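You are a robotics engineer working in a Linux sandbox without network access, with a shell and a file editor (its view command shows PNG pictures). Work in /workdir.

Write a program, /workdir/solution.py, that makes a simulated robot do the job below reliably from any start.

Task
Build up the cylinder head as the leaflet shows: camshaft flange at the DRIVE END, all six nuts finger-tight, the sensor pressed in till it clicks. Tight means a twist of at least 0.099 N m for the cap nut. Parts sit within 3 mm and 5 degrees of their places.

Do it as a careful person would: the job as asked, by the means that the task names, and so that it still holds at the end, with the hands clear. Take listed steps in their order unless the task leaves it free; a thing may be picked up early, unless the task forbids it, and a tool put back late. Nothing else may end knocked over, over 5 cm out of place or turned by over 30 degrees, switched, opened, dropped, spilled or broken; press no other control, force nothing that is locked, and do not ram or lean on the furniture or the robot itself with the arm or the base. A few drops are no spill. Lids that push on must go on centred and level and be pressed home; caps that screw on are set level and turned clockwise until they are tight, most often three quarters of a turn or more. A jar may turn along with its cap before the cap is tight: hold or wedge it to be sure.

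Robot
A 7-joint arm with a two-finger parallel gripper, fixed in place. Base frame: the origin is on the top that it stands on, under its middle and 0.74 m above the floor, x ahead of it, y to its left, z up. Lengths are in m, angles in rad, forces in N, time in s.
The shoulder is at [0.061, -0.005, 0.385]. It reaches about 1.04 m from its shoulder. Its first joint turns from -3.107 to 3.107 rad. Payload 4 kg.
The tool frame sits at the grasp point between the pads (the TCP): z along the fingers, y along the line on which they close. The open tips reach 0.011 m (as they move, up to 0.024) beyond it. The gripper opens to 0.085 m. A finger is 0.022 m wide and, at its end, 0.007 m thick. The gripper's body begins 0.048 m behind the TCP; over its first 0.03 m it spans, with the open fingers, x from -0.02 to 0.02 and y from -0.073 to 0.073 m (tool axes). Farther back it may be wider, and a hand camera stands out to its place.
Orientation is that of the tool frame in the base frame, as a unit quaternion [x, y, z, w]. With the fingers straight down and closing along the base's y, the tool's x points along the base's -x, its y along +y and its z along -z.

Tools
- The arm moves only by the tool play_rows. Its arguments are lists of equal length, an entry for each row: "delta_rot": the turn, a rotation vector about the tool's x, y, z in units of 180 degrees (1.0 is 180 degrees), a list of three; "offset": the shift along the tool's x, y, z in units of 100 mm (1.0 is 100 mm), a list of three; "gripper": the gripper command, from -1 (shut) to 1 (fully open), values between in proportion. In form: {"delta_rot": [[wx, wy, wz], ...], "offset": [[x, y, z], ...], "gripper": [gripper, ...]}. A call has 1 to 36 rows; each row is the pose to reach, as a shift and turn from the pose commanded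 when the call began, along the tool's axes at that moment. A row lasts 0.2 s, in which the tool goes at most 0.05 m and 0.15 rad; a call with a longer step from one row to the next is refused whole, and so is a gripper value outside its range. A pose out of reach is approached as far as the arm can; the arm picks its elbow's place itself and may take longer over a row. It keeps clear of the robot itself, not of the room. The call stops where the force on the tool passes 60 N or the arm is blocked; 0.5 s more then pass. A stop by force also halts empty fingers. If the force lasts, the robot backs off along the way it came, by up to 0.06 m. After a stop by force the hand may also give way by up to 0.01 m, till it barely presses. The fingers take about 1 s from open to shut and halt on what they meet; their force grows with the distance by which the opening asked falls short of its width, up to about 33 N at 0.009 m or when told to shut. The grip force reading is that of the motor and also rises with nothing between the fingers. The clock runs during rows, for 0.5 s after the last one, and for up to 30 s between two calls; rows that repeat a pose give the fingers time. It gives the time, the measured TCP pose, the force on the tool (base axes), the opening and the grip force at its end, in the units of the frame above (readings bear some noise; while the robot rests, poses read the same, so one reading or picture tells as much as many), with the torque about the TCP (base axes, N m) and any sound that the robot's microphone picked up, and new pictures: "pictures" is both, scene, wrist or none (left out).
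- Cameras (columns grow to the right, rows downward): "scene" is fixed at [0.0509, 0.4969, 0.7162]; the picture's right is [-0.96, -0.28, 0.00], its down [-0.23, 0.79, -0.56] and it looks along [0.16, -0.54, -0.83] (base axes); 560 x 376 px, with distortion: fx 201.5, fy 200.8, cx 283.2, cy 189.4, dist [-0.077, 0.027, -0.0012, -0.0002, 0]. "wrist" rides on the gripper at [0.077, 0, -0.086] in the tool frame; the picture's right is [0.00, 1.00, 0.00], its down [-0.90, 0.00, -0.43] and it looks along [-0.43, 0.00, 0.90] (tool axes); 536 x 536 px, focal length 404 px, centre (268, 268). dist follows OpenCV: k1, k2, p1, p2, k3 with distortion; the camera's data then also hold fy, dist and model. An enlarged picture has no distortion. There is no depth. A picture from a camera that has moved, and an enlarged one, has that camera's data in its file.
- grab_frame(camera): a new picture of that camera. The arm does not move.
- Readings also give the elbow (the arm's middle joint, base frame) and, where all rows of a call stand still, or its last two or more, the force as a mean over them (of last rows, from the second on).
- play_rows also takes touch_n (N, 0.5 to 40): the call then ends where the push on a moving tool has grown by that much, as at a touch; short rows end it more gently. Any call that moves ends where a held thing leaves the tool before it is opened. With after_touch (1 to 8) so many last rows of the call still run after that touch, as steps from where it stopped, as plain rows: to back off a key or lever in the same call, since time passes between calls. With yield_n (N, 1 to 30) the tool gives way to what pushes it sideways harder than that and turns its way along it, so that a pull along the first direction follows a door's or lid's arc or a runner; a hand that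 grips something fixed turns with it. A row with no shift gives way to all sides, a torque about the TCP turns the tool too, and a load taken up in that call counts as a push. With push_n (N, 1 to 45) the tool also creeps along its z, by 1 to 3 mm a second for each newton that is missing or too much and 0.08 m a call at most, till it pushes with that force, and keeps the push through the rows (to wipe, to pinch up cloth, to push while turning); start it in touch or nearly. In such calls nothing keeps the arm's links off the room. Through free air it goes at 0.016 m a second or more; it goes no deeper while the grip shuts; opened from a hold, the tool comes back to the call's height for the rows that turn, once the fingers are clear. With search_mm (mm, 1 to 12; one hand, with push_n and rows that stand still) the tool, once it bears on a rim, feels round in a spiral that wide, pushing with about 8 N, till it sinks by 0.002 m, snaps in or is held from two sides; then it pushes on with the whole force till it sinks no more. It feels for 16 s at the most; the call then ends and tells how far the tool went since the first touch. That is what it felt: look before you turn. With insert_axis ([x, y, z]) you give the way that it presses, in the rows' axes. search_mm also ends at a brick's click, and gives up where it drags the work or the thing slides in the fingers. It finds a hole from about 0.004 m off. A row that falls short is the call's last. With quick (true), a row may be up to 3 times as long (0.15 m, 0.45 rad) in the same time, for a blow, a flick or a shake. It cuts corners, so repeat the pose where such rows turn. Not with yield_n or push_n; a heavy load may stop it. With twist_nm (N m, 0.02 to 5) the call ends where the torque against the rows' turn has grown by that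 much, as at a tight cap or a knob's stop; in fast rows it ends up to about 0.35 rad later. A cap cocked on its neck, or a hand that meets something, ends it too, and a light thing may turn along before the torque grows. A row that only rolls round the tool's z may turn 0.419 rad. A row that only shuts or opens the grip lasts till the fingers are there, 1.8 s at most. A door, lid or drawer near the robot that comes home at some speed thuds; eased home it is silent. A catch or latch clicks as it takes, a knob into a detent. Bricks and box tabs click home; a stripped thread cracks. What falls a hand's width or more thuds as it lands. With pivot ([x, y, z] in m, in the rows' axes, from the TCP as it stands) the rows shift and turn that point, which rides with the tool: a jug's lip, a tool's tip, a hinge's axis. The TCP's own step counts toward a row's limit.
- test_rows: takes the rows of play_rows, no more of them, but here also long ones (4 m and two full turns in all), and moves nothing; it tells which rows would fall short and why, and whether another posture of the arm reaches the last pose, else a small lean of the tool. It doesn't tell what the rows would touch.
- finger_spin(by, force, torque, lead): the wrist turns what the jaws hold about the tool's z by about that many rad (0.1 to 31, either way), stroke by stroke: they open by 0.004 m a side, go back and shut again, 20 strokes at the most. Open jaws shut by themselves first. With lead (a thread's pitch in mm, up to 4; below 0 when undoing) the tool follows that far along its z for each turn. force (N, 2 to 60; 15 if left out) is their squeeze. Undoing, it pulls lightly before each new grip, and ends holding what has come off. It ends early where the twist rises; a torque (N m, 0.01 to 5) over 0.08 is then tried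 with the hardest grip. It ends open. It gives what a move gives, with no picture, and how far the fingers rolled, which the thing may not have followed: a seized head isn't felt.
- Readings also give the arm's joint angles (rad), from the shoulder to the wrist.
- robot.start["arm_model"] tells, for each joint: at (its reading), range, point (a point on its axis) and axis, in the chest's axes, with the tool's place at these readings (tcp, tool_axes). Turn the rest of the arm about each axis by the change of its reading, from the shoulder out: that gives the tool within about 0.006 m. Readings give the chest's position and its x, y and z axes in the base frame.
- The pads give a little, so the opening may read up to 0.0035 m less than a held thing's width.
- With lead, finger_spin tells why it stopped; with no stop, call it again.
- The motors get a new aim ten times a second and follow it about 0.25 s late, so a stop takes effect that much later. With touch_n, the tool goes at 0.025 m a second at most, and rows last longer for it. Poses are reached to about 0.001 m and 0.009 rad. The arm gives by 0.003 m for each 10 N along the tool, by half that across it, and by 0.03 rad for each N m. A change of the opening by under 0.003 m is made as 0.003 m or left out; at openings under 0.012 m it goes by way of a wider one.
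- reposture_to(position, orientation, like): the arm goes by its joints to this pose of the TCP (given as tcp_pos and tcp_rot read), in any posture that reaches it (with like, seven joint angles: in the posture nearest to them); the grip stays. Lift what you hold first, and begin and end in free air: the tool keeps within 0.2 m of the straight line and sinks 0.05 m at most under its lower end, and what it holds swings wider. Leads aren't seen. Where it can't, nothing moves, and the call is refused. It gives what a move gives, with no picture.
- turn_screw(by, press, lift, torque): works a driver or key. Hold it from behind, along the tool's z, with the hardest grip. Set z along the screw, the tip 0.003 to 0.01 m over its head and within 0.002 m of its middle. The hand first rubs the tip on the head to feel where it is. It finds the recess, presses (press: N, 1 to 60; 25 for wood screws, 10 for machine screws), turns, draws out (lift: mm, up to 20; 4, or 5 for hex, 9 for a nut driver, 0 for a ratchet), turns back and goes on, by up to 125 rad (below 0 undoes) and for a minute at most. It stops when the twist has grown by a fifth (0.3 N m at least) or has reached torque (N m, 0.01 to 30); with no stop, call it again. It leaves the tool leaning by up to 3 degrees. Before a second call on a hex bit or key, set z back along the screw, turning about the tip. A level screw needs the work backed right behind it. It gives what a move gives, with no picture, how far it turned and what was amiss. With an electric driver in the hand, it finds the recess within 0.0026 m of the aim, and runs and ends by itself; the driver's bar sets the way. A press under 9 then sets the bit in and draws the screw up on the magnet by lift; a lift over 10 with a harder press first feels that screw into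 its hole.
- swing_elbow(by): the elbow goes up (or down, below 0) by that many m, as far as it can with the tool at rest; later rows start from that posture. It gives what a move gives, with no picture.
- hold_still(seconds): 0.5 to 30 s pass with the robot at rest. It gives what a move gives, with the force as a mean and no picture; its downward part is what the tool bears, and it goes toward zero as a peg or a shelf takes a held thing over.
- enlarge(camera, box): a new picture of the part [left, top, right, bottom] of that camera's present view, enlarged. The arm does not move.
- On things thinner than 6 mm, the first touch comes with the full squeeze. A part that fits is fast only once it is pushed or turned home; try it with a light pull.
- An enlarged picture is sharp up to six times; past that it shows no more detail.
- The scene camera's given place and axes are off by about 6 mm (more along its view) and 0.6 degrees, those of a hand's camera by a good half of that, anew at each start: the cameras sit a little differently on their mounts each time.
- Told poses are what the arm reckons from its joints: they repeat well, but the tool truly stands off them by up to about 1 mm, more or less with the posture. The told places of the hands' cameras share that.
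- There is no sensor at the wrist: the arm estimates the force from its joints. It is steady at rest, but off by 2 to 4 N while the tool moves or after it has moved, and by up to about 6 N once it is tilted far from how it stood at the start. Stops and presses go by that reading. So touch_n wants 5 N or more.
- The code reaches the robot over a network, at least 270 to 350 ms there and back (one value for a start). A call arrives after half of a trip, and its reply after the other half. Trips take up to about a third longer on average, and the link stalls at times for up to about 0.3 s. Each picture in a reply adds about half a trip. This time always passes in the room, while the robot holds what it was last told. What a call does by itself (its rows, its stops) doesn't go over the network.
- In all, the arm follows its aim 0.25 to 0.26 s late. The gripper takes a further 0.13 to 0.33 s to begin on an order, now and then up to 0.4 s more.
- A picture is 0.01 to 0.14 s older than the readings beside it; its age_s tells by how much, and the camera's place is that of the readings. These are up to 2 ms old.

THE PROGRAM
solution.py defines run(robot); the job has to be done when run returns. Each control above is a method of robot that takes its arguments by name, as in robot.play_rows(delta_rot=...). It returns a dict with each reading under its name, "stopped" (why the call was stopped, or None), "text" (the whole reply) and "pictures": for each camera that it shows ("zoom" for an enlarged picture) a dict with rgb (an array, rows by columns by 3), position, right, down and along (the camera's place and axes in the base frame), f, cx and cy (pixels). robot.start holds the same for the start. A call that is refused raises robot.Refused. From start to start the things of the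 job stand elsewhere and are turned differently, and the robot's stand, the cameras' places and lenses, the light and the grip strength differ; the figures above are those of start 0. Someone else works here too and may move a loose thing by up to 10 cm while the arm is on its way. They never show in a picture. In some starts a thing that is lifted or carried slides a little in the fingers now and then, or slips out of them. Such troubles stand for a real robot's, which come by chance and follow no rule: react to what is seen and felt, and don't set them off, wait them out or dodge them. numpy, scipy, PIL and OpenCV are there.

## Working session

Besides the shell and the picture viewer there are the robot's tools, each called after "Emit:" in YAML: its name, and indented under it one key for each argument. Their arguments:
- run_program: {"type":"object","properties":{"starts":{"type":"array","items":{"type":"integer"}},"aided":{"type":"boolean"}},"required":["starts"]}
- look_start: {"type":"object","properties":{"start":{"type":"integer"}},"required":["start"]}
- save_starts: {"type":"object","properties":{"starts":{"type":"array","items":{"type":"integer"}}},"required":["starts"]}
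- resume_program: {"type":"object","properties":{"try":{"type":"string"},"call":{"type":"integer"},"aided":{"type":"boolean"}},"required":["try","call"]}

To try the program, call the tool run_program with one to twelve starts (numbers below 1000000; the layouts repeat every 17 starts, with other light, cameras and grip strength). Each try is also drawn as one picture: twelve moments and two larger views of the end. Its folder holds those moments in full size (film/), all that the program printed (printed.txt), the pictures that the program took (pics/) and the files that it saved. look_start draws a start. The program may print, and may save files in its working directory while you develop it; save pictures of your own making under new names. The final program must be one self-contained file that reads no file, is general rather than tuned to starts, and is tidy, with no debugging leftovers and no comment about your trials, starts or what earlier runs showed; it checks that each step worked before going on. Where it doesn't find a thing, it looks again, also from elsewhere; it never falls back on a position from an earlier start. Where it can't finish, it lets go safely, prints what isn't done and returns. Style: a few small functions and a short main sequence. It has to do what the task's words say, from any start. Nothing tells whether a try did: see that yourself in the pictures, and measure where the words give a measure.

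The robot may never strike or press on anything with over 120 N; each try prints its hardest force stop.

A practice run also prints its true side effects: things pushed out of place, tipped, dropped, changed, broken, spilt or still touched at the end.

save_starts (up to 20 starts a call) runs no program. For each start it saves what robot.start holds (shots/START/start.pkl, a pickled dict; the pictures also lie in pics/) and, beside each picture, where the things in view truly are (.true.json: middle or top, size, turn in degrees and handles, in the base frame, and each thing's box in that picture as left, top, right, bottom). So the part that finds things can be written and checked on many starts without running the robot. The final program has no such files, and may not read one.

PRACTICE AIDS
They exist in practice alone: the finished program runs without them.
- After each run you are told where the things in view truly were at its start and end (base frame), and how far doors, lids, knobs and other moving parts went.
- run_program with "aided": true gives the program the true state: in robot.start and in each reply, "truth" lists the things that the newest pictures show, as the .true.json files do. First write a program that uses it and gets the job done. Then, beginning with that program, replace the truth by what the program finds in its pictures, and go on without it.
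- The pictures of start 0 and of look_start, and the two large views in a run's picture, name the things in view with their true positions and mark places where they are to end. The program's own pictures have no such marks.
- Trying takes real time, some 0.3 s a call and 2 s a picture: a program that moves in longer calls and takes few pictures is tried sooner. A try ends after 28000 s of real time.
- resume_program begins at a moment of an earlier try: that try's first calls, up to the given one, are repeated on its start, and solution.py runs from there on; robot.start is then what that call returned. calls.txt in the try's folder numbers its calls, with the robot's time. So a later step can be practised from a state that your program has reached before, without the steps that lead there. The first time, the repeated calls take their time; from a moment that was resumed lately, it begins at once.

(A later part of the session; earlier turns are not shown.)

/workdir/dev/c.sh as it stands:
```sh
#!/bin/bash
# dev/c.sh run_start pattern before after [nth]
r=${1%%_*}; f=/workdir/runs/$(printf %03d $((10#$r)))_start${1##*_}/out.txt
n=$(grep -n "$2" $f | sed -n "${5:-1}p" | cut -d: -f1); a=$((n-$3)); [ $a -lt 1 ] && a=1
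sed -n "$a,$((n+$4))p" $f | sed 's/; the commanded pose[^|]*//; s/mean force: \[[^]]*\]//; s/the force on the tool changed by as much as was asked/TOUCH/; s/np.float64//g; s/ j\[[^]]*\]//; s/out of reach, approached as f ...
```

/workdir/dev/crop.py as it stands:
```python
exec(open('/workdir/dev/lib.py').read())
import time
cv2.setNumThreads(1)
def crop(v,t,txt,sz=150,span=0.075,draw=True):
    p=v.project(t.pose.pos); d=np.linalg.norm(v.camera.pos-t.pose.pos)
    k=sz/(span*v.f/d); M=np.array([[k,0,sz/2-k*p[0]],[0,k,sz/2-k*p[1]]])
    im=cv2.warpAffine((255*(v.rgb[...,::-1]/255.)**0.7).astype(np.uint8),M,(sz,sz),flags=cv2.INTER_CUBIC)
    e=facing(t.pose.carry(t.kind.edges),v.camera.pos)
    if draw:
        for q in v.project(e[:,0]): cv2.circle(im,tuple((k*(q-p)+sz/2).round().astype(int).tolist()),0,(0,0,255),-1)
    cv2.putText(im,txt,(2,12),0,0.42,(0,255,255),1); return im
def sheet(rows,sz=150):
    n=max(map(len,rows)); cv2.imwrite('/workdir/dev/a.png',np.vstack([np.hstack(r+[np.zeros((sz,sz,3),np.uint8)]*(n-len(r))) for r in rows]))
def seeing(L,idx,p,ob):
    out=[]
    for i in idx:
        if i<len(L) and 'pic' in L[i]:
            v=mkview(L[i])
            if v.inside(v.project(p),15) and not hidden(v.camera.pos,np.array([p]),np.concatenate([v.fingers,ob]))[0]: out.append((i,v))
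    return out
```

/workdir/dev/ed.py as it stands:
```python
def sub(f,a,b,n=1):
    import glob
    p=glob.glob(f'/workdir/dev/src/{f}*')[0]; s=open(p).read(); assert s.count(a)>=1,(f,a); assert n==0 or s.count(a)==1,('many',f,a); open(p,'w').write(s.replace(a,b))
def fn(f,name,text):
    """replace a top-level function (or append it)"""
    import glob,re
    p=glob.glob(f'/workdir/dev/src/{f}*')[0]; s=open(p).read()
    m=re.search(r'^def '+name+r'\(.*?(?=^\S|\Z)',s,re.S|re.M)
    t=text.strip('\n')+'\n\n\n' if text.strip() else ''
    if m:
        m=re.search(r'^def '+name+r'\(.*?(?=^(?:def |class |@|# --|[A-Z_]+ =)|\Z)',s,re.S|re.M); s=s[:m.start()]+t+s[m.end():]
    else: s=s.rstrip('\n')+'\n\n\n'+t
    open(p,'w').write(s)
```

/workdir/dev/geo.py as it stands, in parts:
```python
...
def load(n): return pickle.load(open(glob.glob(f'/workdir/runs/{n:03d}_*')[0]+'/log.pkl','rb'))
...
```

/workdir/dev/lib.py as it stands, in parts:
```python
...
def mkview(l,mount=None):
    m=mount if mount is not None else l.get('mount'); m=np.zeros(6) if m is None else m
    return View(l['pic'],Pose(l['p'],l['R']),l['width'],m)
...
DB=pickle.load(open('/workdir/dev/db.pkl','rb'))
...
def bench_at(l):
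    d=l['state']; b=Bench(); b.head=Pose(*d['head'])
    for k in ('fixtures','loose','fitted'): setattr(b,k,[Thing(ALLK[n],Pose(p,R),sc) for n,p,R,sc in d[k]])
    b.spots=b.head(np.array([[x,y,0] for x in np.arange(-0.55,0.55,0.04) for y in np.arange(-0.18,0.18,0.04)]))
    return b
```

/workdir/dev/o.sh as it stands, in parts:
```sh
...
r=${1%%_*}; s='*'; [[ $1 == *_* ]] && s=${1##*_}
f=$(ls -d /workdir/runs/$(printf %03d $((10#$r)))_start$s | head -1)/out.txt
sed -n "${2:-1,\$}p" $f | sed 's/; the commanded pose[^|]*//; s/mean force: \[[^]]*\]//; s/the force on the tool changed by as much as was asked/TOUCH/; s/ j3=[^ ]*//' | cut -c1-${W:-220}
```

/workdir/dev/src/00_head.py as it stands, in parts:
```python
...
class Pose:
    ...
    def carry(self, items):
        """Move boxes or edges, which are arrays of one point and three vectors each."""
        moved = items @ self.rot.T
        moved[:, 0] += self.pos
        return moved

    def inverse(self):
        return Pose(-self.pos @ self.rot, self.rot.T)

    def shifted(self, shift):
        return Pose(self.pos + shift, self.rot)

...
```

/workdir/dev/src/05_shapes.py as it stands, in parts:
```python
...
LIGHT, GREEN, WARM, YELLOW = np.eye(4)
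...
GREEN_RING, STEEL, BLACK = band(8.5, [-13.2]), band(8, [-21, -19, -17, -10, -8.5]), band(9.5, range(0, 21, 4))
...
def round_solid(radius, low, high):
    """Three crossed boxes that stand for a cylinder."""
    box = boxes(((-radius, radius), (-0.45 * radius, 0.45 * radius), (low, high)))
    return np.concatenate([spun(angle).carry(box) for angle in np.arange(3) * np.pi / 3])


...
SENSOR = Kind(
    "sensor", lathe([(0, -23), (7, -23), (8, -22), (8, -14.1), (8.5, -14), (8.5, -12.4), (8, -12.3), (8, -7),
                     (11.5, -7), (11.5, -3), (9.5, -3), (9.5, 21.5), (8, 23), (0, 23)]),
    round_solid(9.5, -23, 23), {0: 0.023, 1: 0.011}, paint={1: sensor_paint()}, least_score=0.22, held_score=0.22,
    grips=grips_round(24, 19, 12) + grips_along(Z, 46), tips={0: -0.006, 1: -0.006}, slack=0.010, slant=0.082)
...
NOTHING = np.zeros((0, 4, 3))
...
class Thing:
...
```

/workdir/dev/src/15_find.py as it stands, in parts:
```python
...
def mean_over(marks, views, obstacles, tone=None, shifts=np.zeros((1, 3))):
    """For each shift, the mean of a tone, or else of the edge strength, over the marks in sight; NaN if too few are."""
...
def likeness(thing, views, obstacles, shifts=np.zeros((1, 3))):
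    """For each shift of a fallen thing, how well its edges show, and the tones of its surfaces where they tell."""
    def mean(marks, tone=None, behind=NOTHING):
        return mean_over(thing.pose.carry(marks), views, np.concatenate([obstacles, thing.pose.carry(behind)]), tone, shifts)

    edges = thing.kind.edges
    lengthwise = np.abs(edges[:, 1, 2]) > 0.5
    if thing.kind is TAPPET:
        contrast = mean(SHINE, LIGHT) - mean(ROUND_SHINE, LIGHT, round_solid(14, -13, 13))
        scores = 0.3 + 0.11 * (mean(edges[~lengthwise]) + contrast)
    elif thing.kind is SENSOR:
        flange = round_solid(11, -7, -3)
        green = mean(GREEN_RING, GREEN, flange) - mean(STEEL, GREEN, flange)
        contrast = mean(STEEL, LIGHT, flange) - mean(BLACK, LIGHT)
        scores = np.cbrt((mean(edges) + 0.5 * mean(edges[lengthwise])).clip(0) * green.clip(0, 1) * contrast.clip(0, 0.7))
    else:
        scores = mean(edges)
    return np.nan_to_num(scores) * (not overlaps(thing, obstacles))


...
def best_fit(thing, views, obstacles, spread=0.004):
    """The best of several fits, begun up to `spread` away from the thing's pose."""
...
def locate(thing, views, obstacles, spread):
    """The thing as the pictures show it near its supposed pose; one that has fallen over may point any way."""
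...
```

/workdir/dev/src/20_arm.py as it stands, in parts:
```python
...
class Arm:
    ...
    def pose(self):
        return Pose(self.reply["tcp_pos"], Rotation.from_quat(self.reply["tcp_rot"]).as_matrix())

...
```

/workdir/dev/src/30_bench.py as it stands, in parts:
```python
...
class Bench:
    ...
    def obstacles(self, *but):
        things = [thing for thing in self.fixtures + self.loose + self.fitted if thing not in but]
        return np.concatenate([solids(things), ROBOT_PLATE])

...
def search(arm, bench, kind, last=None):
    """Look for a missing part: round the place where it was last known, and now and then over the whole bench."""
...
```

```bash
cd /workdir; W=150 dev/c.sh 33_83 'DROP sensor' 0 165 | grep -v "grab_frame" | cut -c1-135 | awk 'NR<=45 || NR>=75' | head -110
```

```text
DROP sensor row 14/18 [-320,-162,80]
the sensor slipped out of the fingers; trying again
  [592] g<fit_part  n2 t1327 H[-319.5,-161.3,134.9] L41 F[0,-1,0] w0.0 e-3 
  [593] g<travel  n11 t1330 H[-236.9,-124.1,228.8] L25 F[1,0,-1] w84.8 e-1 
  [594] pic 158 view_spot
  [595] g<travel  n6 t1333 H[-385.7,-126.7,229.6] L25 F[1,0,0] w85.2 e-1 
  [596] pic 159 view_spot
  [597] g<travel  n5 t1335 H[-311.6,-184.7,229.6] L25 F[0,-1,0] w85.2 e-2 
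  [598] pic 160 view_spot
 find sensor:  q1 [-297,-141,15] ax[-46,88,-8] s0.63
 find sensor: 
 strays []
  [599] g<travel  n4 t1344 H[-298.1,-147.2,186.0] L13 F[0,-1,-1] w85.2 e-4 
  [600] pic 161 view_spot
  [601] g<travel  n19 t1349 H[-261.5,-116.9,181.6] L0 F[0,0,0] w85.2 e-18 
  [602] raise_elbow<travel swing_elbow [-0.2,0.5,-0.2,2.0,0.1,0.6,2.2] t1351 H[-261.3,-116.8,181.7] L0 F[0,0,0] w85.2 e-3 OOR: row 1
  [603] pic 162 view_spot
  [604] g<travel  n33 t1359 H[-332.7,-115.5,181.5] L0 F[-1,-1,0] w85.2 e17 
  [605] raise_elbow<travel swing_elbow [-0.1,0.5,0.2,2.0,-0.2,0.6,-1.7] t1362 H[-332.5,-115.4,181.3] L0 F[0,-1,0] w85.2 e3 OOR: row 1
  [606] pic 163 view_spot
 locate sensor q1 [-297,-141,15] ax[-48,87,-8] s0.64 d[-1,0,0,0,0,30]
 find sensor:  q1 [-297,-141,15] ax[-49,87,-8] s0.64
 plan sensor q1 [-297,-141,15] ax[-49,87,-8] s0.63 c31 w19 True False
  [607] g<travel  n22 t1372 H[-316.2,-127.3,85.7] L52 F[1,-2,0] w35.5 e-26 
  [608] raise_elbow<travel swing_elbow [-1.0,1.1,-0.1,1.9,-1.1,0.9,2.2] t1377 H[-316.0,-127.4,85.9] L52 F[0,-2,0] w35.5 e-4 OOR: row 1
  [609] pic 164 approach
 locate sensor q1 [-297,-141,15] ax[-49,87,-8] s0.62 d[0,0,0,0,0,0]
 find sensor:  q1 [-297,-141,15] ax[-49,87,-8] s0.62
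  [610] g<move  n1 t1383 H[-315.8,-126.8,70.8] L52 F[0,-2,-1] w35.5 e-4 
  [611] g<feel touch_n=8 n4 t1386 H[-316.1,-127.0,35.4] L52 F[-2,-1,2] w35.5 e-4 stopped in row 4: TOUCH
the fingers met something above the sensor; trying again
  [612] g<fit_part  n2 t1387 H[-315.3,-126.8,89.6] L52 F[-1,-1,1] w35.5 e-4 
  [613] g<travel  n8 t1390 H[-216.2,-107.8,228.9] L26 F[0,0,-1] w85.2 e-1 
  [614] pic 165 view_spot
  [615] g<travel  n7 t1392 H[-364.8,-110.0,229.6] L25 F[0,0,0] w85.2 e3 
  [616] pic 166 view_spot
  [617] g<travel  n5 t1395 H[-290.6,-169.1,228.9] L26 F[1,1,-1] w85.2 e4 
  [618] pic 167 view_spot
 find sensor:  q1 [-293,-138,14] ax[-54,84,-8] s0.64
 find sensor: 
 strays []
  [619] g<travel  n4 t1404 H[-294.2,-143.0,185.8] L13 F[0,-1,0] w85.2 e10 
  [620] raise_elbow<travel swing_elbow [0.2,0.5,0.5,2.2,-0.7,0.4,0.7] t1405 H[-293.6,-144.1,185.7] L13 F[0,-1,0] w85.2 e7 OOR: row 1
  [621] pic 168 view_spot
  [622] g<travel  n19 t1410 H[-315.2,-101.0,181.1] L0 F[1,0,0] w85.2 e21 
  [643] raise_elbow<travel swing_elbow [-0.4,0.6,-0.4,2.0,0.4,0.6,2.0] t1473 H[-257.3,-111.9,180.6] L0 F[0,-1,0] w84.8 e-7 OOR: row 1
  [644] pic 176 view_spot
  [645] g<travel  n33 t1481 H[-327.9,-111.4,181.3] L0 F[-1,0,1] w84.8 e13 
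  [646] raise_elbow<travel swing_elbow [-0.0,0.5,0.4,2.0,-0.3,0.6,-1.6] t1483 H[-328.0,-112.2,181.1] L0 F[0,0,0] w84.8 e5 OOR: row 1
  [647] pic 177 view_spot
 locate sensor q1 [-292,-137,15] ax[-55,83,-8] s0.64 d[0,0,1,0,0,18]
 find sensor:  q1 [-292,-137,15] ax[-57,82,-8] s0.63
 plan sensor q1 [-292,-137,15] ax[-55,83,-8] s0.64 c35 w19 True False
  [648] g<travel  n22 t1493 H[-312.4,-124.6,85.4] L52 F[-1,0,1] w27.2 e-24 
  [649] raise_elbow<travel swing_elbow [-1.0,1.1,-0.3,1.9,-0.9,0.8,2.1] t1497 H[-312.2,-124.7,85.5] L52 F[1,-1,0] w27.2 e-7 OOR: row 1
  [650] pic 178 approach
 locate sensor q1 [-292,-137,15] ax[-55,83,-8] s0.61 d[0,0,0,0,0,0]
 find sensor:  q1 [-293,-137,15] ax[-54,83,-8] s0.61
  [651] g<move  n1 t1503 H[-313.2,-125.0,70.8] L52 F[0,-2,0] w27.2 e-8 
  [652] g<feel touch_n=8 n5 t1505 H[-313.4,-125.2,47.9] L52 F[-1,-2,2] w27.2 e-8 stopped in row 4: TOUCH
the fingers met something above the sensor; trying again
  [653] g<fit_part  n2 t1506 H[-311.7,-125.2,103.9] L52 F[-1,-2,1] w27.2 e-7 
  [654] g<travel  n10 t1509 H[-295.8,66.4,293.5] L0 F[0,1,2] w84.8 e-1 
  [655] pic 179 view_spot
  [656] g<travel  n12 t1513 H[-473.3,68.7,309.2] L26 F[0,0,0] w84.8 e-2 
  [657] pic 180 view_spot
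  [658] g<travel  n10 t1517 H[-320.3,-98.1,309.4] L25 F[0,0,0] w84.8 e-0 
  [659] pic 181 view_spot
  [660] g<travel  n8 t1520 H[-105.0,-206.5,309.2] L13 F[0,0,0] w84.8 e0 
  [661] pic 182 view_spot
  [662] g<travel  n8 t1523 H[109.6,-143.5,309.2] L25 F[0,-1,1] w84.8 e-3 
  [663] pic 183 view_spot
  [664] g<travel  n9 t1526 H[372.5,-82.3,309.9] L26 F[0,0,0] w84.8 e-4 
  [665] pic 184 view_spot
  [666] g<travel  n7 t1529 H[387.9,137.7,310.0] L25 F[-1,0,1] w84.8 e-5 
  [667] pic 185 view_spot
  [668] g<travel  n8 t1532 H[134.5,147.9,308.4] L13 F[0,0,1] w84.8 e-3 
  [669] pic 186 view_spot
 find sensor:  q1 [-293,-137,14] ax[-57,82,-8] s0.60
 find sensor:  q0 [155,14,118] ax[0,0,100] s0.25
 strays []
  [670] g<travel  n16 t1546 H[-295.8,-142.9,185.2] L12 F[0,0,0] w84.8 e0 
  [671] pic 187 view_spot
  [672] g<travel  n19 t1551 H[-258.5,-111.6,180.4] L0 F[-1,0,0] w84.8 e-11 
  [673] raise_elbow<travel swing_elbow [-0.3,0.5,-0.3,2.0,0.2,0.6,2.1] t1552 H[-258.4,-112.0,180.5] L0 F[-1,0,0] w84.8 e-5 OOR: row 1
  [674] pic 188 view_spot
  [675] g<travel  n33 t1560 H[-327.8,-112.2,180.9] L0 F[0,0,0] w84.8 e16 
  [676] raise_elbow<travel swing_elbow [-0.3,0.5,0.1,2.0,-0.1,0.6,-1.8] t1563 H[-328.2,-112.0,180.7] L0 F[0,0,-1] w84.8 e0 OOR: row 1
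  [677] pic 189 view_spot
 locate sensor q1 [-290,-135,14] ax[-56,83,-8] s0.63 d[-2,3,0,0,0,-13]
 find sensor:  q1 [-289,-135,15] ax[-56,83,-8] s0.64
 plan sensor q1 [-289,-135,15] ax[-56,83,-8] s0.60 c32 w19 True False
  [678] g<travel  n10 t1571 H[-309.7,-122.0,86.0] L52 F[0,0,1] w34.8 e-12 
  [679] raise_elbow<travel swing_elbow [-1.0,1.1,-0.2,1.9,-1.0,0.9,-1.0] t1573 H[-309.5,-122.1,86.3] L52 F[0,0,0] w34.8 e-5 OOR: row 1
  [680] pic 190 approach
 locate sensor q1 [-289,-135,15] ax[-56,83,-8] s0.59 d[0,0,0,0,0,3]
 find sensor:  q1 [-289,-135,15] ax[-57,82,-8] s0.58
  [681] g<move  n1 t1579 H[-308.8,-122.6,70.8] L52 F[0,0,1] w34.8 e-5 
  [682] g<feel touch_n=8 n5 t1582 H[-311.1,-124.4,33.3] L52 F[1,-4,7] w35.2 e-5 
  [683] g<grip  n1 t1583 H[-311.2,-123.3,32.1] L52 F[-1,-4,5] w18.9 e-5 
  [684] g<feel touch_n=25 n1 t1584 H[-309.6,-122.8,38.7] L52 F[-1,0,-1] w18.9 e-5 
  [685] g<travel  n15 t1588 H[-411.8,-187.6,67.1] L50 F[1,-1,1] w18.9 e9 
  [686] g<feel touch_n=6 n3 t1590 H[-412.4,-187.3,47.5] L51 F[0,0,1] w18.9 e9 stopped in row 3: TOUCH
  [687] g<grip  n1 t1592 H[-412.3,-187.3,47.4] L50 F[1,0,1] w29.6 e9 
  [688] g<move  n2 t1593 H[-412.5,-187.5,102.8] L50 F[1,0,1] w29.6 e9 
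 plan sensor q0 [-422,-170,28] ax[0,-1,100] s0.00 c6 w19 True True
  [689] g<travel  n9 t1596 H[-421.9,-170.0,113.7] L0 F[0,0,0] w35.5 e7 
  [690] pic 191 approach
 locate sensor q0 [-423,-169,25] ax[0,0,100] s0.37 d[-1,-1,-3,-1,-6,-11]
 find sensor:  q0 [-426,-163,27] ax[0,0,100] s0.29
```

```bash
cd /workdir; export OMP_NUM_THREADS=1 OPENBLAS_NUM_THREADS=1; cat > dev/t.py <<'E'
exec(open('dev/crop.py').read())
L=load(33,83)
rows=[]
for i in (161,164,171,178,190):
    b=bench_at(L[i]); t=[t for t in b.loose if t.kind is SENSOR][0]
    tr=[q for q in L[i].get('truth') or [] if q['name']=='camshaft sensor']
    print(i,np.round(b.head.inverse()(t.pose.pos)*1000,1),[(np.round(b.head.inverse()(q['centre'])*1000,1),q.get('tilt'),q.get('yaw')) for q in tr])
    rows.append(crop(mkview(L[i]),t,str(i),260,0.14))
sheet([rows],260)
E
python3 dev/t.py
```

```text
161 [-297.1 -141.3   14.6] [(array([-301.8, -144.2,   14.1]), 95, -64.0)]
164 [-297.  -140.6   15.3] [(array([-301.8, -144.2,   14.1]), 95, -64.0)]
171 [-293.5 -138.3   14.5] [(array([-297.8, -141.2,   14.1]), 95, -75.0)]
178 [-292.5 -137.2   14.9] [(array([-296.8, -140.2,   14.1]), 95, -83.0)]
190 [-289.3 -134.5   15.5] [(array([-293.8, -138.2,   14.1]), 95, 154.0)]
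```

View /workdir/dev/a.png

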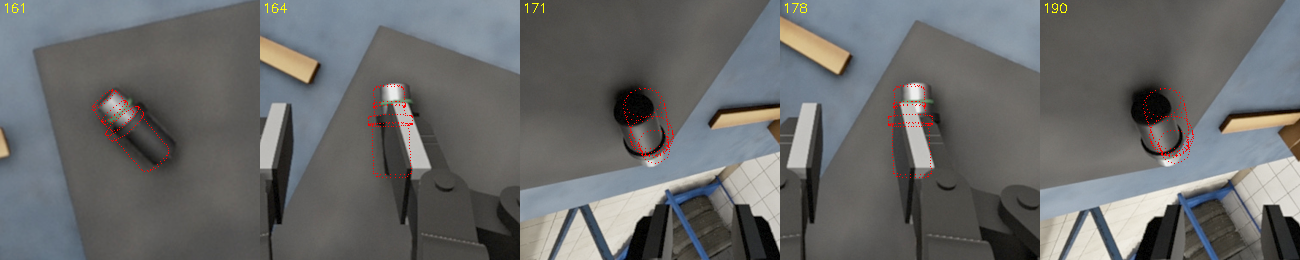

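```bash
cd /workdir; export OMP_NUM_THREADS=1 OPENBLAS_NUM_THREADS=1; cat > dev/t.py <<'E'
exec(open('dev/crop.py').read())
L=load(33,83)
rows=[]
b=bench_at(L[171]); t=[t for t in b.loose if t.kind is SENSOR][0]
print(L[171]['mount'])
for i in (165,166,167,168,169,170,171):
    tr=[q for q in L[i].get('truth') or [] if q['name']=='camshaft sensor']
    v=mkview(L[i])
    print(i,[(np.round(b.head.inverse()(q['centre'])*1000,1),q.get('size'),q.get('tilt'),q.get('yaw')) for q in tr],L[i]['pic'].get('age_s'))
    rows.append(crop(v,t,str(i),200,0.08))
sheet([rows],200)
for q in L[165]['truth']:
    p=np.array(q['centre']); o=min(b.loose+b.fitted+b.fixtures,key=lambda o:np.linalg.norm(o.pose.pos-p)); print(q['name'],o.kind.name,np.round((o.pose.pos-p)*1000,1))
E
python3 dev/t.py
```

```text
[-0.0031 -0.     -0.0021 -0.0042  0.0031  0.0014]
165 [(array([-297.8, -141.2,   14.1]), [0.023, 0.023, 0.046], 95, -75.0)] 0.094
166 [(array([-297.8, -141.2,   14.1]), [0.023, 0.023, 0.046], 95, -75.0)] 0.119
167 [(array([-297.8, -141.2,   14.1]), [0.023, 0.023, 0.046], 95, -75.0)] 0.114
168 [(array([-297.8, -141.2,   14.1]), [0.023, 0.023, 0.046], 95, -75.0)] 0.102
169 [(array([-297.8, -141.2,   14.1]), [0.023, 0.023, 0.046], 95, -75.0)] 0.088
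170 [(array([-297.8, -141.2,   14.1]), [0.023, 0.023, 0.046], 95, -75.0)] 0.116
171 [(array([-297.8, -141.2,   14.1]), [0.023, 0.023, 0.046], 95, -75.0)] 0.101
bucket tappet tappet [-0.6 -0.5 -0.1]
bucket tappet tappet [-1.1 -0.5 -0.1]
bucket tappet tappet [-0.7 -0.5 -0.1]
bucket tappet tappet [-0.7 -0.5 -0.1]
bucket tappet tappet [-1.  -0.5 -0.1]
bucket tappet tappet [-0.9 -0.5 -0.1]
bucket tappet tappet [-0.9 -0.5 -0.1]
bucket tappet tappet [-0.5 -0.5 -0.1]
camshaft camshaft [-0.8 12.5 -0.1]
bearing cap bearing cap [-0.1 -0.5 -0.1]
bearing cap bearing cap [-0.4 -1.5 -0.1]
bearing cap bearing cap [-0.8 -0.5 -0.1]
cap nut camshaft rest [ -4.4 111.  -30.3]
cap nut nut [-0.4 -0.4 -0.3]
camshaft sensor sensor [-2.9  4.3  0.4]
sensor stand sensor stand [-0.2  0.   0.6]
```

View /workdir/dev/a.png

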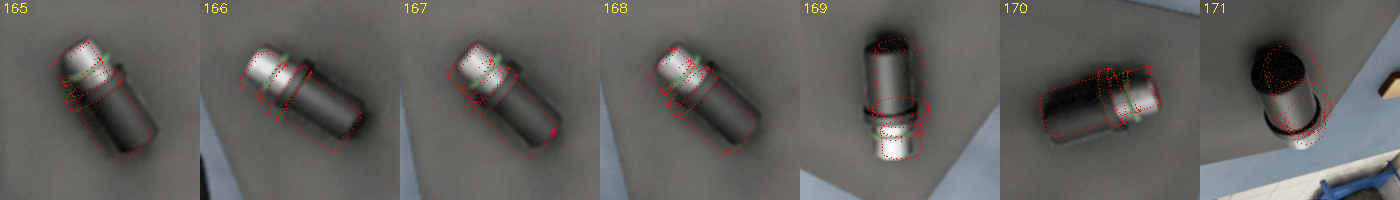

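```bash
cd /workdir; cat dev/src/05_shapes.py | sed -n 1,269p
```

```text
# ---------------------------------------------------------------- shapes (in mm)

def polygon(sides):
    angles = (np.arange(sides) + 0.5) * 2 * np.pi / sides
    return np.c_[np.cos(angles), np.sin(angles)]


def line(start, way, facings, spacing=0.003):
    """Samples of an edge: point, direction, and two normals that must both face the camera for it to show."""
    count = int(np.ceil(np.linalg.norm(way) / spacing))
    return [[start + way * (i + 0.5) / count, unit(way), a, b] for i in range(count) for a, b in facings]


def lathe(profile, corners=polygon(24), spacing=0.003):
    """The edges of a solid whose cross-section `corners` is scaled by the (radius, z) profile."""
    grid = np.array([[[r * x, r * y, z] for x, y in corners] for r, z in profile]) / 1000
    around, up = np.roll(grid, -1, axis=1) - grid, np.diff(grid, axis=0)
    faces = unit(np.cross(around[:-1] + around[1:], up))
    edges = []
    for j, i in np.ndindex(faces.shape[:2]):
        face, beside, below = faces[j, i], faces[j, i - 1], faces[j - 1, i]
        if j > 0:
            hollow = below @ up[j, i] > 1e-6
            edges += line(grid[j, i], around[j, i], [(below, face)] if hollow else [(face, face), (-face, below)], spacing)
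        if abs(face[2]) < 0.5:
            edges += line(grid[j, i], up[j, i], [(face, face if len(corners) < 8 else -beside), (-face, beside)], spacing / 2)
    return np.array(edges)


def block(half_x, half_y, low, high, spacing=0.003):
    return lathe([(0, low), (1, low), (1, high), (0, high)], np.sign(polygon(4)) * [half_x, half_y], spacing)


def ring(radius, at, rot=np.eye(3)):
    """A circle on a flat face."""
    return Pose(np.array(at) / 1000, rot).carry(lathe([(radius + 1, 0), (radius, 0), (0, 0)]))


def marks(points, normal, other=None):
    """Points of a surface in the form of edges."""
    return [[np.array(point) / 1000, Z, normal, normal if other is None else other] for point in points]


def band(radius, heights, mirrored=None):
    """Marks round a cylinder's wall; with `mirrored`, they show only where the wall mirrors that side of the room."""
    return np.concatenate([marks([radius * out + z * Z for z in heights], out,
                                 None if mirrored is None else 2 * (out @ mirrored) * out - mirrored)
                           for out in np.pad(polygon(24), ((0, 0), (0, 1)))])


def cap_edges():
    edges = [block(9.7, 35.7, -11, 10.6)]
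    edges += [ring(5, (0, y, 11 * side), turn(Y * np.arccos(side))) for y in (-26, 26) for side in (1, -1)]
    edges += [ring(13.6, (10 * side, 0, -11), turn(Y * side * np.pi / 2)) for side in (1, -1)]
    edges += [line(np.array([-0.01, y, -0.011]), X * 0.02, [(-Z, -Z)]) for y in (-0.0136, 0.0136)]
    edges = np.concatenate(edges)
    return edges[(edges[:, 0, 2] > -0.0111) & (np.hypot(edges[:, 0, 1], edges[:, 0, 2] + 0.011) > 0.0133)]


def patches(z, *groups):
    """Points of a top view with weights for its tones. A group is the weights and some areas (x0, x1, y0, y1)."""
    marks = []
    for weights, areas in groups:
        points = [(x, y, z) for x0, x1, y0, y1 in areas for x in np.arange(x0 + 0.5, x1) for y in np.arange(y0 + 0.5, y1)]
        marks.append(np.c_[np.array(points) / 1000, np.tile(weights / len(points), (len(points), 1))])
    return np.concatenate(marks)


LIGHT, GREEN, WARM, YELLOW = np.eye(4)
BLACK_TONE, BRASS_TONES = 3.8, {0: 0.06, 1: 0.15}
GREEN_RING, STEEL, BLACK = band(8.5, [-13.2]), band(8, [-21, -19, -17, -10, -8.5]), band(9.5, range(0, 21, 4))
BRASS = np.concatenate([band(6.5, (-3, 0, 3)), *[marks(np.c_[5.5 * polygon(6), [6 * up] * 6], up * Z) for up in (1, -1)]])
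SHINE = band(15.5, [-11, -8, -5, 5, 8, 11], -X)
ROUND_SHINE = np.array(marks([*itertools.product([0], (-19, -17, 17, 19), (-9, -3, 3, 9)),
                              *itertools.product([-10], (-9, -3, 3, 9), (-17, -15.5, 15.5, 17))], -X))
CAMSHAFT_BANDS = sorted([(1000 * x - 7, 1000 * x + 7, 16) for x in BORES_X] + [
    (-10.3, 10.3, 13), (177.7, 198.3, 13), (-204, -199.5, 17), (-176.5, -172, 17), (-229.5, -219.5, 20.5)])


def camshaft_paint():
    gaps = [(a[1], b[0]) for a, b in zip(CAMSHAFT_BANDS, CAMSHAFT_BANDS[1:]) if not -200 < a[1] < -190]
    return patches(44, (LIGHT, [(a, b, -6, 6) for a, b, _ in CAMSHAFT_BANDS] + [(-199, -177, -6, 6)]),
                   (-LIGHT, [(a, b, -6, 6) for a, b in gaps]))


def sensor_paint():
    return patches(17, (0.6 * LIGHT, [(-22, -8, -6, 6)]), (GREEN, [(-16, -10, -6, 6)]), (-0.7 * LIGHT, [(-6, 22, -10, 10)]),
                   (-0.3 * LIGHT, [(-30, -25, -9, 9), (-24, -8, 10, 15), (-24, -8, -15, -10)]),
                   (0.4 * LIGHT, [(0, 28, 13, 18), (0, 28, -18, -13), (26, 31, -13, 13)]))


def nut_paint():
    return patches(10, (YELLOW, [(-6, 6, -6, 6)]),
                   (-YELLOW, [(-14, 14, 10, 14), (-14, 14, -14, -10), (10, 14, -10, 10), (-14, -10, -10, 10)]))


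def rest_paint():
    def pairs(*xs):
        return [(x - 8, x + 8, y - 5, y + 5) for x in xs for y in (-23, 23)]

    return patches(36, (WARM, pairs(-94, 94)), (-WARM, pairs(-124, -64, 64, 124)))


def leaflet_paint():
    return patches(0, (0.8 * LIGHT, [(-210, 210, 1, 9)]), (-0.8 * LIGHT, [(-210, 210, -16, -8)]),
                   (0.2 * LIGHT, [(-205, -180, 1, 15), (180, 205, 1, 15)]),
                   (-0.2 * LIGHT, [(-245, -220, 1, 15), (220, 245, 1, 15)]))


def camshaft_edges():
    profile = [(0, -229.5)] + [point for a, b, r in CAMSHAFT_BANDS for point in ((10.5, a), (r, a), (r, b), (10.5, b))]
    edges = lathe(profile, polygon(16), 0.007)
    radii = np.hypot(edges[:, 0, 0], edges[:, 0, 1])
    keep = np.where(np.abs(edges[:, 1, 2]) > 0.5, np.abs(radii - 0.016) > 0.0005, radii > 0.011)
    return edges[keep]


def hand_boxes(width):
    """The hand's bulk in the tool frame at this opening."""
    half, tip = 500 * width, 1000 * tip_reach(width)
    fingers = [((-11, 11), (side * half, side * (half + thick)), (tip - back, tip - front))
               for side in (1, -1) for thick, front, back in ((7.5, 0, 8), (14, 8, 42))]
    links = [((-deep, deep), (side * half, side * (half + 32)), (-48, tip - front))
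             for side in (1, -1) for deep, front in ((14, 42), (20, 50))]
    return boxes(*fingers, *links, ((-20, 20), (38, 75), (-100, -35)), ((-20, 20), (-75, -38), (-100, -35)),
                 ((-20, 20), (-38, 38), (-75, -48)), ((-38, 38), (-20, 20), (-170, -75)), ((-32, 32), (-36, 36), (-170, -75)),
                 ((-55, -33), (-18, 18), (-115, -72)), ((-47, 47), (-47, 47), (-350, -170)),
                 ((0, 85), (-45, 45), (-170, -125)), ((38, 96), (-22, 22), (-125, -76)))


def tip_reach(width):
    """How far the fingertips stand beyond the TCP at this opening."""
    return np.sqrt(0.0571 ** 2 - (width / 2 - 0.0049) ** 2) - 0.0324


def round_solid(radius, low, high):
    """Three crossed boxes that stand for a cylinder."""
    box = boxes(((-radius, radius), (-0.45 * radius, 0.45 * radius), (low, high)))
    return np.concatenate([spun(angle).carry(box) for angle in np.arange(3) * np.pi / 3])


def grips_round(count, width, z=0, start=0.0, cost=0):
    """Grips from all round the z axis; a grip is a closing axis, a width, the point between the pads and a cost."""
    return [(level(start + 2 * np.pi * i / count), width / 1000, Z * z / 1000, cost) for i in range(count)]


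def grips_along(axis, width, point=(0, 0, 0), cost=0):
    return [(side * axis, width / 1000, np.array(point) / 1000, cost) for side in (1, -1)]


@dataclass(eq=False)
class Kind:
    """A kind of thing. Its dicts go by the quarter turns that it is tipped from having its z up."""
    name: str
    edges: np.ndarray
    solid: np.ndarray
    heights: dict                               # of its origin above what it rests on
    yaw_span: float = 0.0                       # of the turns about z that look different
    paint: dict = field(default_factory=dict)   # for things that show patches better than edges
    least_score: float = 0.4                    # from which on the pictures bear it out
    held_score: float = 0.48                    # the same, beyond doubt, between the fingers
    grips: list = ()
    tips: dict = None                           # height of the fingertips above a grip's point
    turns: int = 24                             # ways round in which it goes into its place
    entry: float = 0.016                        # how far above its place it first meets the head
    slack: float = 0.006                        # how far above its place it may be let go
    slant: float = 0.0                          # how far its z dips when it lies on its side

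    def resting(self, quarters):
        return Pose(Z * self.heights[quarters], turn(Y * (quarters * np.pi / 2 + self.slant * (quarters == 1))))


TAPPET = Kind(
    "tappet", lathe([(0, -13), (14.5, -13), (15.5, -12), (15.5, -2.5), (15.5, 1.5), (15.5, 12), (14.5, 13), (12, 13), (0, 13)]),
    round_solid(15, -13, 13), {0: 0.013, 1: 0.0155, 2: 0.013},
    grips=grips_round(24, 31) + grips_along(Z, 26), tips={0: 0.004, 1: -0.007, 2: -0.002})
CAMSHAFT = Kind(
    "camshaft", camshaft_edges(),
    np.concatenate([round_solid(*part) for part in ((10, -219, 204), (20, -230, -219), (17, -204, -172),
                                                    (22, -155, -33), (22, 33, 155))]),
    {1: 0.028}, paint={1: camshaft_paint()}, least_score=0.22, held_score=0.3,
    grips=grips_round(48, 21, -22), tips={1: -0.012}, turns=48, entry=0.046, slack=0.003)
CAP = Kind(
    "bearing cap", cap_edges(), boxes(((-10, 10), (-36, 36), (-11, 11))), {0: 0.011, 1: 0.010, 2: 0.011}, np.pi,
    least_score=0.5,
    grips=grips_along(Y, 72) + grips_along(X, 20, cost=1) + grips_along(Z, 22, (0, 20, 0)) + grips_along(Z, 22, (0, -20, 0))
    + grips_along(X, 20, (0, 18, 0), 2) + grips_along(X, 20, (0, -18, 0), 2),
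    tips={0: -0.001, 1: -0.005, 2: -0.003}, turns=2, entry=0.034, slack=0.008)
NUT = Kind(
    "nut", np.concatenate([lathe([(0, -6), (7.5, -6), (7.5, 6), (0, 6)], polygon(6), 0.002),
                           ring(4.3, (0, 0, 6)), ring(4.3, (0, 0, -6), turn(Y * np.pi))]),
    boxes(((-6.5, 6.5), (-7, 7), (-6, 6))), {0: 0.006, 1: 0.0065}, np.pi / 3,
    paint={0: nut_paint(), 1: nut_paint()}, least_score=0.35,
    grips=grips_round(6, 13) + grips_along(Z, 12) + grips_along(Y, 15, cost=12), tips={0: -0.002, 1: -0.0035},
    entry=0.004, slack=0.0015)
SENSOR = Kind(
    "sensor", lathe([(0, -23), (7, -23), (8, -22), (8, -14.1), (8.5, -14), (8.5, -12.4), (8, -12.3), (8, -7),
                     (11.5, -7), (11.5, -3), (9.5, -3), (9.5, 21.5), (8, 23), (0, 23)]),
    round_solid(9.5, -23, 23), {0: 0.023, 1: 0.011}, paint={1: sensor_paint()}, least_score=0.22, held_score=0.22,
    grips=grips_round(24, 19, 12) + grips_along(Z, 46), tips={0: -0.006, 1: -0.006}, slack=0.010, slant=0.082)
REST = Kind(
    "camshaft rest", np.concatenate([Pose([x, y, 0]).carry(block(8, 4.5, 0, 38))
                                     for x in (-0.094, 0.094) for y in (-0.0235, 0.0235)]),
    boxes(((-200, 200), (-8, 8), (0, 8)), *[((x - 8, x + 8), y, z) for x in (-94, 94) for y, z in (
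        ((-28, 28), (0, 22)), ((-28, -16), (22, 38)), ((16, 28), (22, 38)))]),
    {0: 0.0}, np.pi, {0: rest_paint()}, 0.2)
STAND = Kind(
    "sensor stand", np.concatenate([lathe([(0, -9), (18, -9), (18, 9), (0, 9)]), ring(8.5, (0, 0, 9))]),
    round_solid(18, -9, 9), {0: 0.009})
LEAFLET = Kind(
    "leaflet", np.array(line(-0.21 * X, 0.42 * X, [(Z, Z)], 0.01)),
    Pose(rot=turn(-X * 0.475)).carry(boxes(((-225, 225), (-5, 100), (0, 300)))), {0: 0.0}, np.pi / 2,
    {0: leaflet_paint()})
HEAD = Kind(
    "cylinder head", np.concatenate([ring(6.7, 1000 * hole) for hole in BOLT_HOLES]),
    boxes(((-214, 214), (-68.5, 68.5), (0, 94)),
          *[((-214, 214), (61 * s, 68.5 * s), (95, 101)) for s in (1, -1)],
          *[((207 * s, 214 * s), (-68, 68), (95, 101)) for s in (1, -1)],
          *[((x - 20, x + 20), (-93, 93), (0, 15)) for x in (-165, 165)],
          *[((x - 8, x + 8), (-90, 90), (15, 21)) for x in (-165, 165)],
          *[((x - 10, x + 10), (-36, 36), (95, 131)) for x in (-188, 0, 188)],
          *[((x - 4, x + 4), (y - 4, y + 4), (131, 165)) for x in (-188, 0, 188) for y in (-26, 26)]), {0: 0.0})
NOTHING = np.zeros((0, 4, 3))
SMALL_PART = boxes(((-10, 10), (-10, 10), (0, 30)))
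UNDER_FLANGE = boxes(((-231, -214), (-21, 21), (30, 131)))
ROBOT_PLATE = boxes(((-120, 120), (-140, 220), (0, 100)))
ROBOT_COLUMNS = boxes(((0, 120), (-60, 60), (100, 450)), ((-85, -35), (145, 195), (100, 900)))
BENCH_TOP = boxes(((-2000, 2000), (-2000, 2000), (-100, -2)))
LOW_CLUTTER = boxes(((-2000, 2000), (-2000, 2000), (-100, 30)))


@dataclass(eq=False)
class Thing:
    kind: Kind
    pose: Pose
    score: float = 0.0

    @property
    def solid(self):
        return self.pose.carry(self.kind.solid)

    @property
    def upward(self):
        """The direction in it that points up once it has settled on a level top."""
        axis = max([side * axis for axis in self.pose.rot.T for side in (1, -1)], key=lambda axis: axis[2])
        return unit(axis - self.kind.slant * (self.quarters == 1) * self.pose.rot[:, 2])

    @property
    def quarters(self):
        """How far it is tipped: 0 (upright), 1 (on its side) or 2 (upside down)."""
        return min(self.kind.heights, key=lambda q: abs(angle_between(self.pose.rot[:, 2], Z) - q * np.pi / 2))

    @property
    def fallen(self):
        return self.quarters == 1 and 0 in self.kind.heights

    def flipped(self):
        return replace(self, pose=self.pose @ Pose(rot=turn(X * np.pi)))

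    def twins(self):
        """The poses in which it has the same outline."""
        both = [self, self.flipped()] if self.kind in (NUT, TAPPET) else [self]
        return [one.pose @ spun(yaw) for one in both for yaw in np.arange(0, 6.28, self.kind.yaw_span or 0.02)]

    @property
    def plausible(self):
        return self.score > self.kind.least_score
```

```bash
cd /workdir; export OMP_NUM_THREADS=1 OPENBLAS_NUM_THREADS=1; cat > dev/t.py <<'E'
exec(open('dev/crop.py').read())
L=load(33,83)
b=bench_at(L[171]); t=[t for t in b.loose if t.kind is SENSOR][0]
tr=[q for q in L[171].get('truth') or [] if q['name']=='camshaft sensor'][0]
V=[mkview(L[i]) for i in (168,169,170,171)]; ob=b.obstacles(t)
d=np.array(tr['centre'])-t.pose.pos
sh=np.outer(np.linspace(-0.5,1.5,9),d)
def mean(marks,tone=None,behind=NOTHING): return mean_over(t.pose.carry(marks),V,np.concatenate([ob,t.pose.carry(behind)]),tone,sh)
e=SENSOR.edges; lw=np.abs(e[:,1,2])>0.5; fl=round_solid(11,-7,-3)
print(likeness(t,V,ob,sh)); print(mean(e)); print(mean(e[lw])); print(mean(GREEN_RING,GREEN,fl)-mean(STEEL,GREEN,fl)); print(mean(STEEL,LIGHT,fl)-mean(BLACK,LIGHT))
f=best_fit(Thing(SENSOR,t.pose.shifted(d)),V,ob,0); print(f.score,f.pose.pos-tr['centre'],likeness(f,V,ob))
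f=best_fit(t,V,ob,0); print(f.score,f.pose.pos-tr['centre'],likeness(f,V,ob))
E
python3 dev/t.py
```

```text
[0.3915 0.517  0.5967 0.5825 0.5174 0.5648 0.5342 0.4802 0.4413]
[0.0589 0.1296 0.1489 0.1357 0.1112 0.1495 0.1199 0.0899 0.0841]
[0.1964 0.3283 0.3565 0.2932 0.1733 0.2158 0.1957 0.1689 0.2227]
[0.6669 0.7471 0.9277 1.1079 1.3583 1.4714 1.2138 0.9072 0.628 ]
[0.5727 0.6296 0.7232 0.7918 0.8383 0.8058 0.8184 0.8314 0.7915]
0.28204299774319375 [-0.0005  0.0007  0.0004] [0.5667]
0.2568513244184288 [-0.0029  0.0044  0.0002] [0.5914]
```

```bash
cd /workdir; export OMP_NUM_THREADS=1 OPENBLAS_NUM_THREADS=1; cat > dev/t.py <<'E'
exec(open('dev/crop.py').read())
import re,os
src=open('dev/src/15_find.py').read()
body=re.search(r'def likeness.*?\n\n\n',src,re.S).group(0)
variants={'old':body,'g1.6':body.replace('green.clip(0, 1)','green.clip(0, 1.6)'),'both':body.replace('green.clip(0, 1)','green.clip(0, 2)').replace('contrast.clip(0, 0.7)','contrast.clip(0, 1)')}
part=int(sys.argv[1])
for d in sorted(glob.glob('runs/03[0-3]_*'))[part::2]:
    n,s=int(d[5:8]),int(d.split('start')[1])
    out=open(d+'/out.txt').read().split('\n')
    groups=[]
    for k,l in enumerate(out):
        if l.startswith(' plan sensor q1'):
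            pics=[int(m.group(1)) for x in out[max(0,k-16):k] for m in [re.search(r'pic (\d+) view_spot',x)] if m][-3:]
            if len(pics)==3 and pics not in groups: groups.append(pics)
    if not groups: continue
    L=load(n,s)
    for g in groups[:4]:
        b=bench_at(L[g[-1]]); t=[t for t in b.loose if t.kind is SENSOR]
        if not t: continue
        t=t[0]; V=[mkview(L[i]) for i in g]
        tr=[q for i in g for q in L[i].get('truth') or [] if q['name']=='camshaft sensor'] or [q for q in DB[s%17]['truth'] if q['name']=='camshaft sensor']
        if not tr: continue
        c=np.array(tr[0]['centre']); r=[]
        for name,code in variants.items():
            exec(code)
            f=locate(t,V,b.obstacles(t),0.004); r.append(f'{name} {np.linalg.norm(f.pose.pos-c)*1000:5.1f} s{f.score:.2f}')
        if np.linalg.norm(f.pose.pos-c)<0.02: print(n,s,g[0],*r,sep=' | ')
E
python3 -c "
import pickle;D=pickle.load(open('dev/db.pkl','rb'));print(D[0].keys())"
(python3 dev/t.py 0 > /tmp/a0 2>&1 &  python3 dev/t.py 1 > /tmp/a1 2>&1; wait); cat /tmp/a0 /tmp/a1 | sort
```

```text
dict_keys(['T', 'head', 'mount'])
                                                                                                      ~~~~~~~~^^^^^^^^^
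                                                                                                      ~~~~~~~~^^^^^^^^^
    tr=[q for i in g for q in L[i].get('truth') or [] if q['name']=='camshaft sensor'] or [q for q in DB[s%17]['truth'] if q['name']=='camshaft sensor']
    tr=[q for i in g for q in L[i].get('truth') or [] if q['name']=='camshaft sensor'] or [q for q in DB[s%17]['truth'] if q['name']=='camshaft sensor']
  File "/workdir/dev/t.py", line 21, in <module>
  File "/workdir/dev/t.py", line 21, in <module>
KeyError: 'truth'
KeyError: 'truth'
Traceback (most recent call last):
Traceback (most recent call last):
```

```bash
cd /workdir; export OMP_NUM_THREADS=1 OPENBLAS_NUM_THREADS=1; sed -i "s/DB\[s%17\]\['truth'\]/DB[s%17]['T']/" dev/t.py; (python3 dev/t.py 0 > /tmp/a0 2>&1 &  python3 dev/t.py 1 > /tmp/a1 2>&1; wait); cat /tmp/a0 /tmp/a1 | sort
```

```text
30 | 24 | 79 | old   1.0 s0.56 | g1.6   1.0 s0.59 | both   1.0 s0.59
30 | 37 | 82 | old   1.1 s0.61 | g1.6   1.1 s0.71 | both   1.1 s0.77
30 | 43 | 88 | old   1.0 s0.60 | g1.6   1.0 s0.64 | both   1.0 s0.70
30 | 45 | 77 | old   0.7 s0.57 | g1.6   0.7 s0.62 | both   0.7 s0.62
30 | 49 | 76 | old   2.5 s0.59 | g1.6   2.5 s0.67 | both   2.5 s0.76
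31 | 38 | 78 | old   0.3 s0.63 | g1.6   0.3 s0.70 | both   0.3 s0.77
31 | 39 | 86 | old   0.8 s0.68 | g1.6   0.8 s0.79 | both   0.8 s0.80
31 | 42 | 89 | old   1.2 s0.65 | g1.6   1.2 s0.71 | both   1.2 s0.77
31 | 62 | 83 | old   1.0 s0.58 | g1.6   1.0 s0.65 | both   1.0 s0.67
31 | 65 | 81 | old   1.1 s0.57 | g1.6   0.8 s0.67 | both   0.8 s0.68
31 | 66 | 93 | old   3.3 s0.64 | g1.6   3.3 s0.75 | both   3.3 s0.85
32 | 68 | 148 | old   0.9 s0.60 | g1.6   0.9 s0.65 | both   0.9 s0.74
32 | 68 | 155 | old   1.2 s0.63 | g1.6   1.2 s0.73 | both   1.2 s0.79
32 | 68 | 159 | old   9.6 s0.40 | g1.6   9.6 s0.40 | both   9.6 s0.40
32 | 68 | 166 | old   2.1 s0.56 | g1.6   1.4 s0.67 | both   1.4 s0.70
32 | 70 | 238 | old   1.5 s0.32 | g1.6   1.5 s0.32 | both   1.5 s0.32
33 | 83 | 154 | old   1.8 s0.57 | g1.6   1.8 s0.59 | both   1.8 s0.66
33 | 83 | 161 | old   6.3 s0.64 | g1.6   5.2 s0.66 | both   1.1 s0.72
33 | 83 | 168 | old   5.2 s0.63 | g1.6   4.7 s0.65 | both   1.6 s0.71
33 | 83 | 175 | old   5.3 s0.64 | g1.6   5.3 s0.64 | both   0.2 s0.67
```

```bash
cd /workdir; python3 - <<'E'
exec(open('dev/ed.py').read())
sub('15','green.clip(0, 1) * contrast.clip(0, 0.7)','green.clip(0, 2) * contrast.clip(0, 1)')
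E
for r in 032_start68 032_start70 033_start83 033_start87; do echo $r; grep -E "^DROP|^ strays|^ find (tappet|nut|bearing cap|sensor|camshaft):" runs/$r/out.txt | awk '/^DROP/{if(l)print l; l=$0; n=0; next} l&&n<3{l=l" |"$0; n++} END{print l}' | sed 's/ find [a-z ]*: *//g; s/ax\[[^]]*\] //g; s/row //' | cut -c1-150; done
```

```text
032_start68
DROP tappet 12/18 [-113,-73,160] |q0 [-99,-103,14] s0.67 || strays []
DROP tappet 25/35 [-381,-117,79] |q0 [-322,-93,17] s0.66 |q1 [-174,-47,111] s0.44 | strays []
DROP bearing cap 14/26 [-54,-114,150] |q2 [-14,-115,11] s0.62 || strays []
DROP bearing cap 10/24 [247,-95,150] |q0 [231,-109,13] s0.67 || strays []
DROP nut 25/29 [-187,-53,213] ||| strays [('[-418,-56,10]', 90)]
DROP nut 9/14 [236,-48,197] |q1 [250,-54,8] s0.41 || strays [('[-418,-56,10]', 90)]
DROP sensor 8/14 [-364,-52,81] |q1 [-403,-27,13] s0.63 || strays []
032_start70
DROP tappet 12/21 [-135,-114,120] |q1 [-217,-97,17] s0.48 || strays []
DROP tappet 13/23 [-1,-116,118] |q1 [6,-90,17] s0.47 || strays []
DROP tappet 11/28 [-260,-29,90] |q1 [-232,66,16] s0.47 || strays []
DROP tappet 25/36 [65,100,151] |q0 [52,148,14] s0.48 || strays []
DROP camshaft 8/15 [-30,-61,211] |q1 [8,-163,34] s0.39 | strays [] |q0 [518,-110,12] s0.79
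DROP bearing cap 19/26 [-188,-106,200] ||| strays [('[-136,-261,-729]', 180)]
DROP nut 11/15 [0,-64,213] |q1 [-110,-84,7] s0.47 || strays []
DROP nut 3/20 [300,68,79] |q1 [354,-23,8] s0.43 || strays []
DROP nut 18/25 [-187,-115,151] |q1 [-234,-104,7] s0.47 || strays [('[-161,-161,13]', 90)]
DROP nut 13/21 [-166,-114,122] ||q1 [-24,53,101] s0.46 | strays [('[-93,-65,7]', 90), ('[-161,-161,13]', 90)]
033_start83
DROP tappet 7/15 [-131,-115,140] |q0 [-207,-85,14] s0.64 || strays []
DROP tappet 6/22 [-309,-111,90] |q0 [-367,-111,17] s0.65 |q1 [-153,-49,111] s0.41 | strays []
DROP tappet 12/25 [-136,-114,121] |q0 [-199,-115,14] s0.70 |q1 [-72,42,111] s0.44 | strays []
DROP tappet 5/20 [-258,-115,148] |q0 [-267,-132,17] s0.52 || strays []
DROP bearing cap 14/35 [204,-133,110] |q2 [220,-113,13] s0.62 || strays []
DROP bearing cap 11/20 [-108,-114,150] |q1 [-61,-96,10] s0.64 || strays []
DROP nut 17/22 [-188,-88,182] |q0 [-177,-110,7] s0.50 || strays []
DROP nut 18/21 [-189,26,219] |||
DROP sensor 14/18 [-320,-162,80] |q1 [-297,-141,15] s0.63 || strays []
033_start87
DROP tappet 13/18 [-111,-76,160] |q1 [-100,-86,19] s0.49 || strays []
DROP tappet 4/24 [-304,-69,90] |q0 [-291,-50,16] s0.48 || strays []
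DROP tappet 13/26 [-63,-191,89] |q0 [-117,-235,14] s0.63 |q1 [38,-66,110] s0.41 | strays []
DROP tappet 14/28 [-45,-115,120] |q0 [-77,-94,14] s0.49 || strays []
DROP tappet 10/36 [-333,123,95] |q0 [-334,135,13] s0.56 || strays []
DROP bearing cap 20/28 [12,-114,189] |q2 [102,-209,10] s0.64 |q1 [162,-52,110] s0.54 | strays []
DROP bearing cap 23/26 [-188,-2,211] |q1 [-219,-175,9] s0.60 || strays []
DROP bearing cap 5/14 [214,87,150] |||
DROP nut 3/16 [212,-115,80] |q0 [293,-113,9] s0.53 || strays []
DROP nut 4/24 [266,-98,115] |q0 [250,-11,7] s0.46 || strays []
DROP nut 5/24 [162,-92,150] |||
DROP sensor 20/36 [133,-116,149] |q1 [140,-209,10] s0.69 || strays []
```

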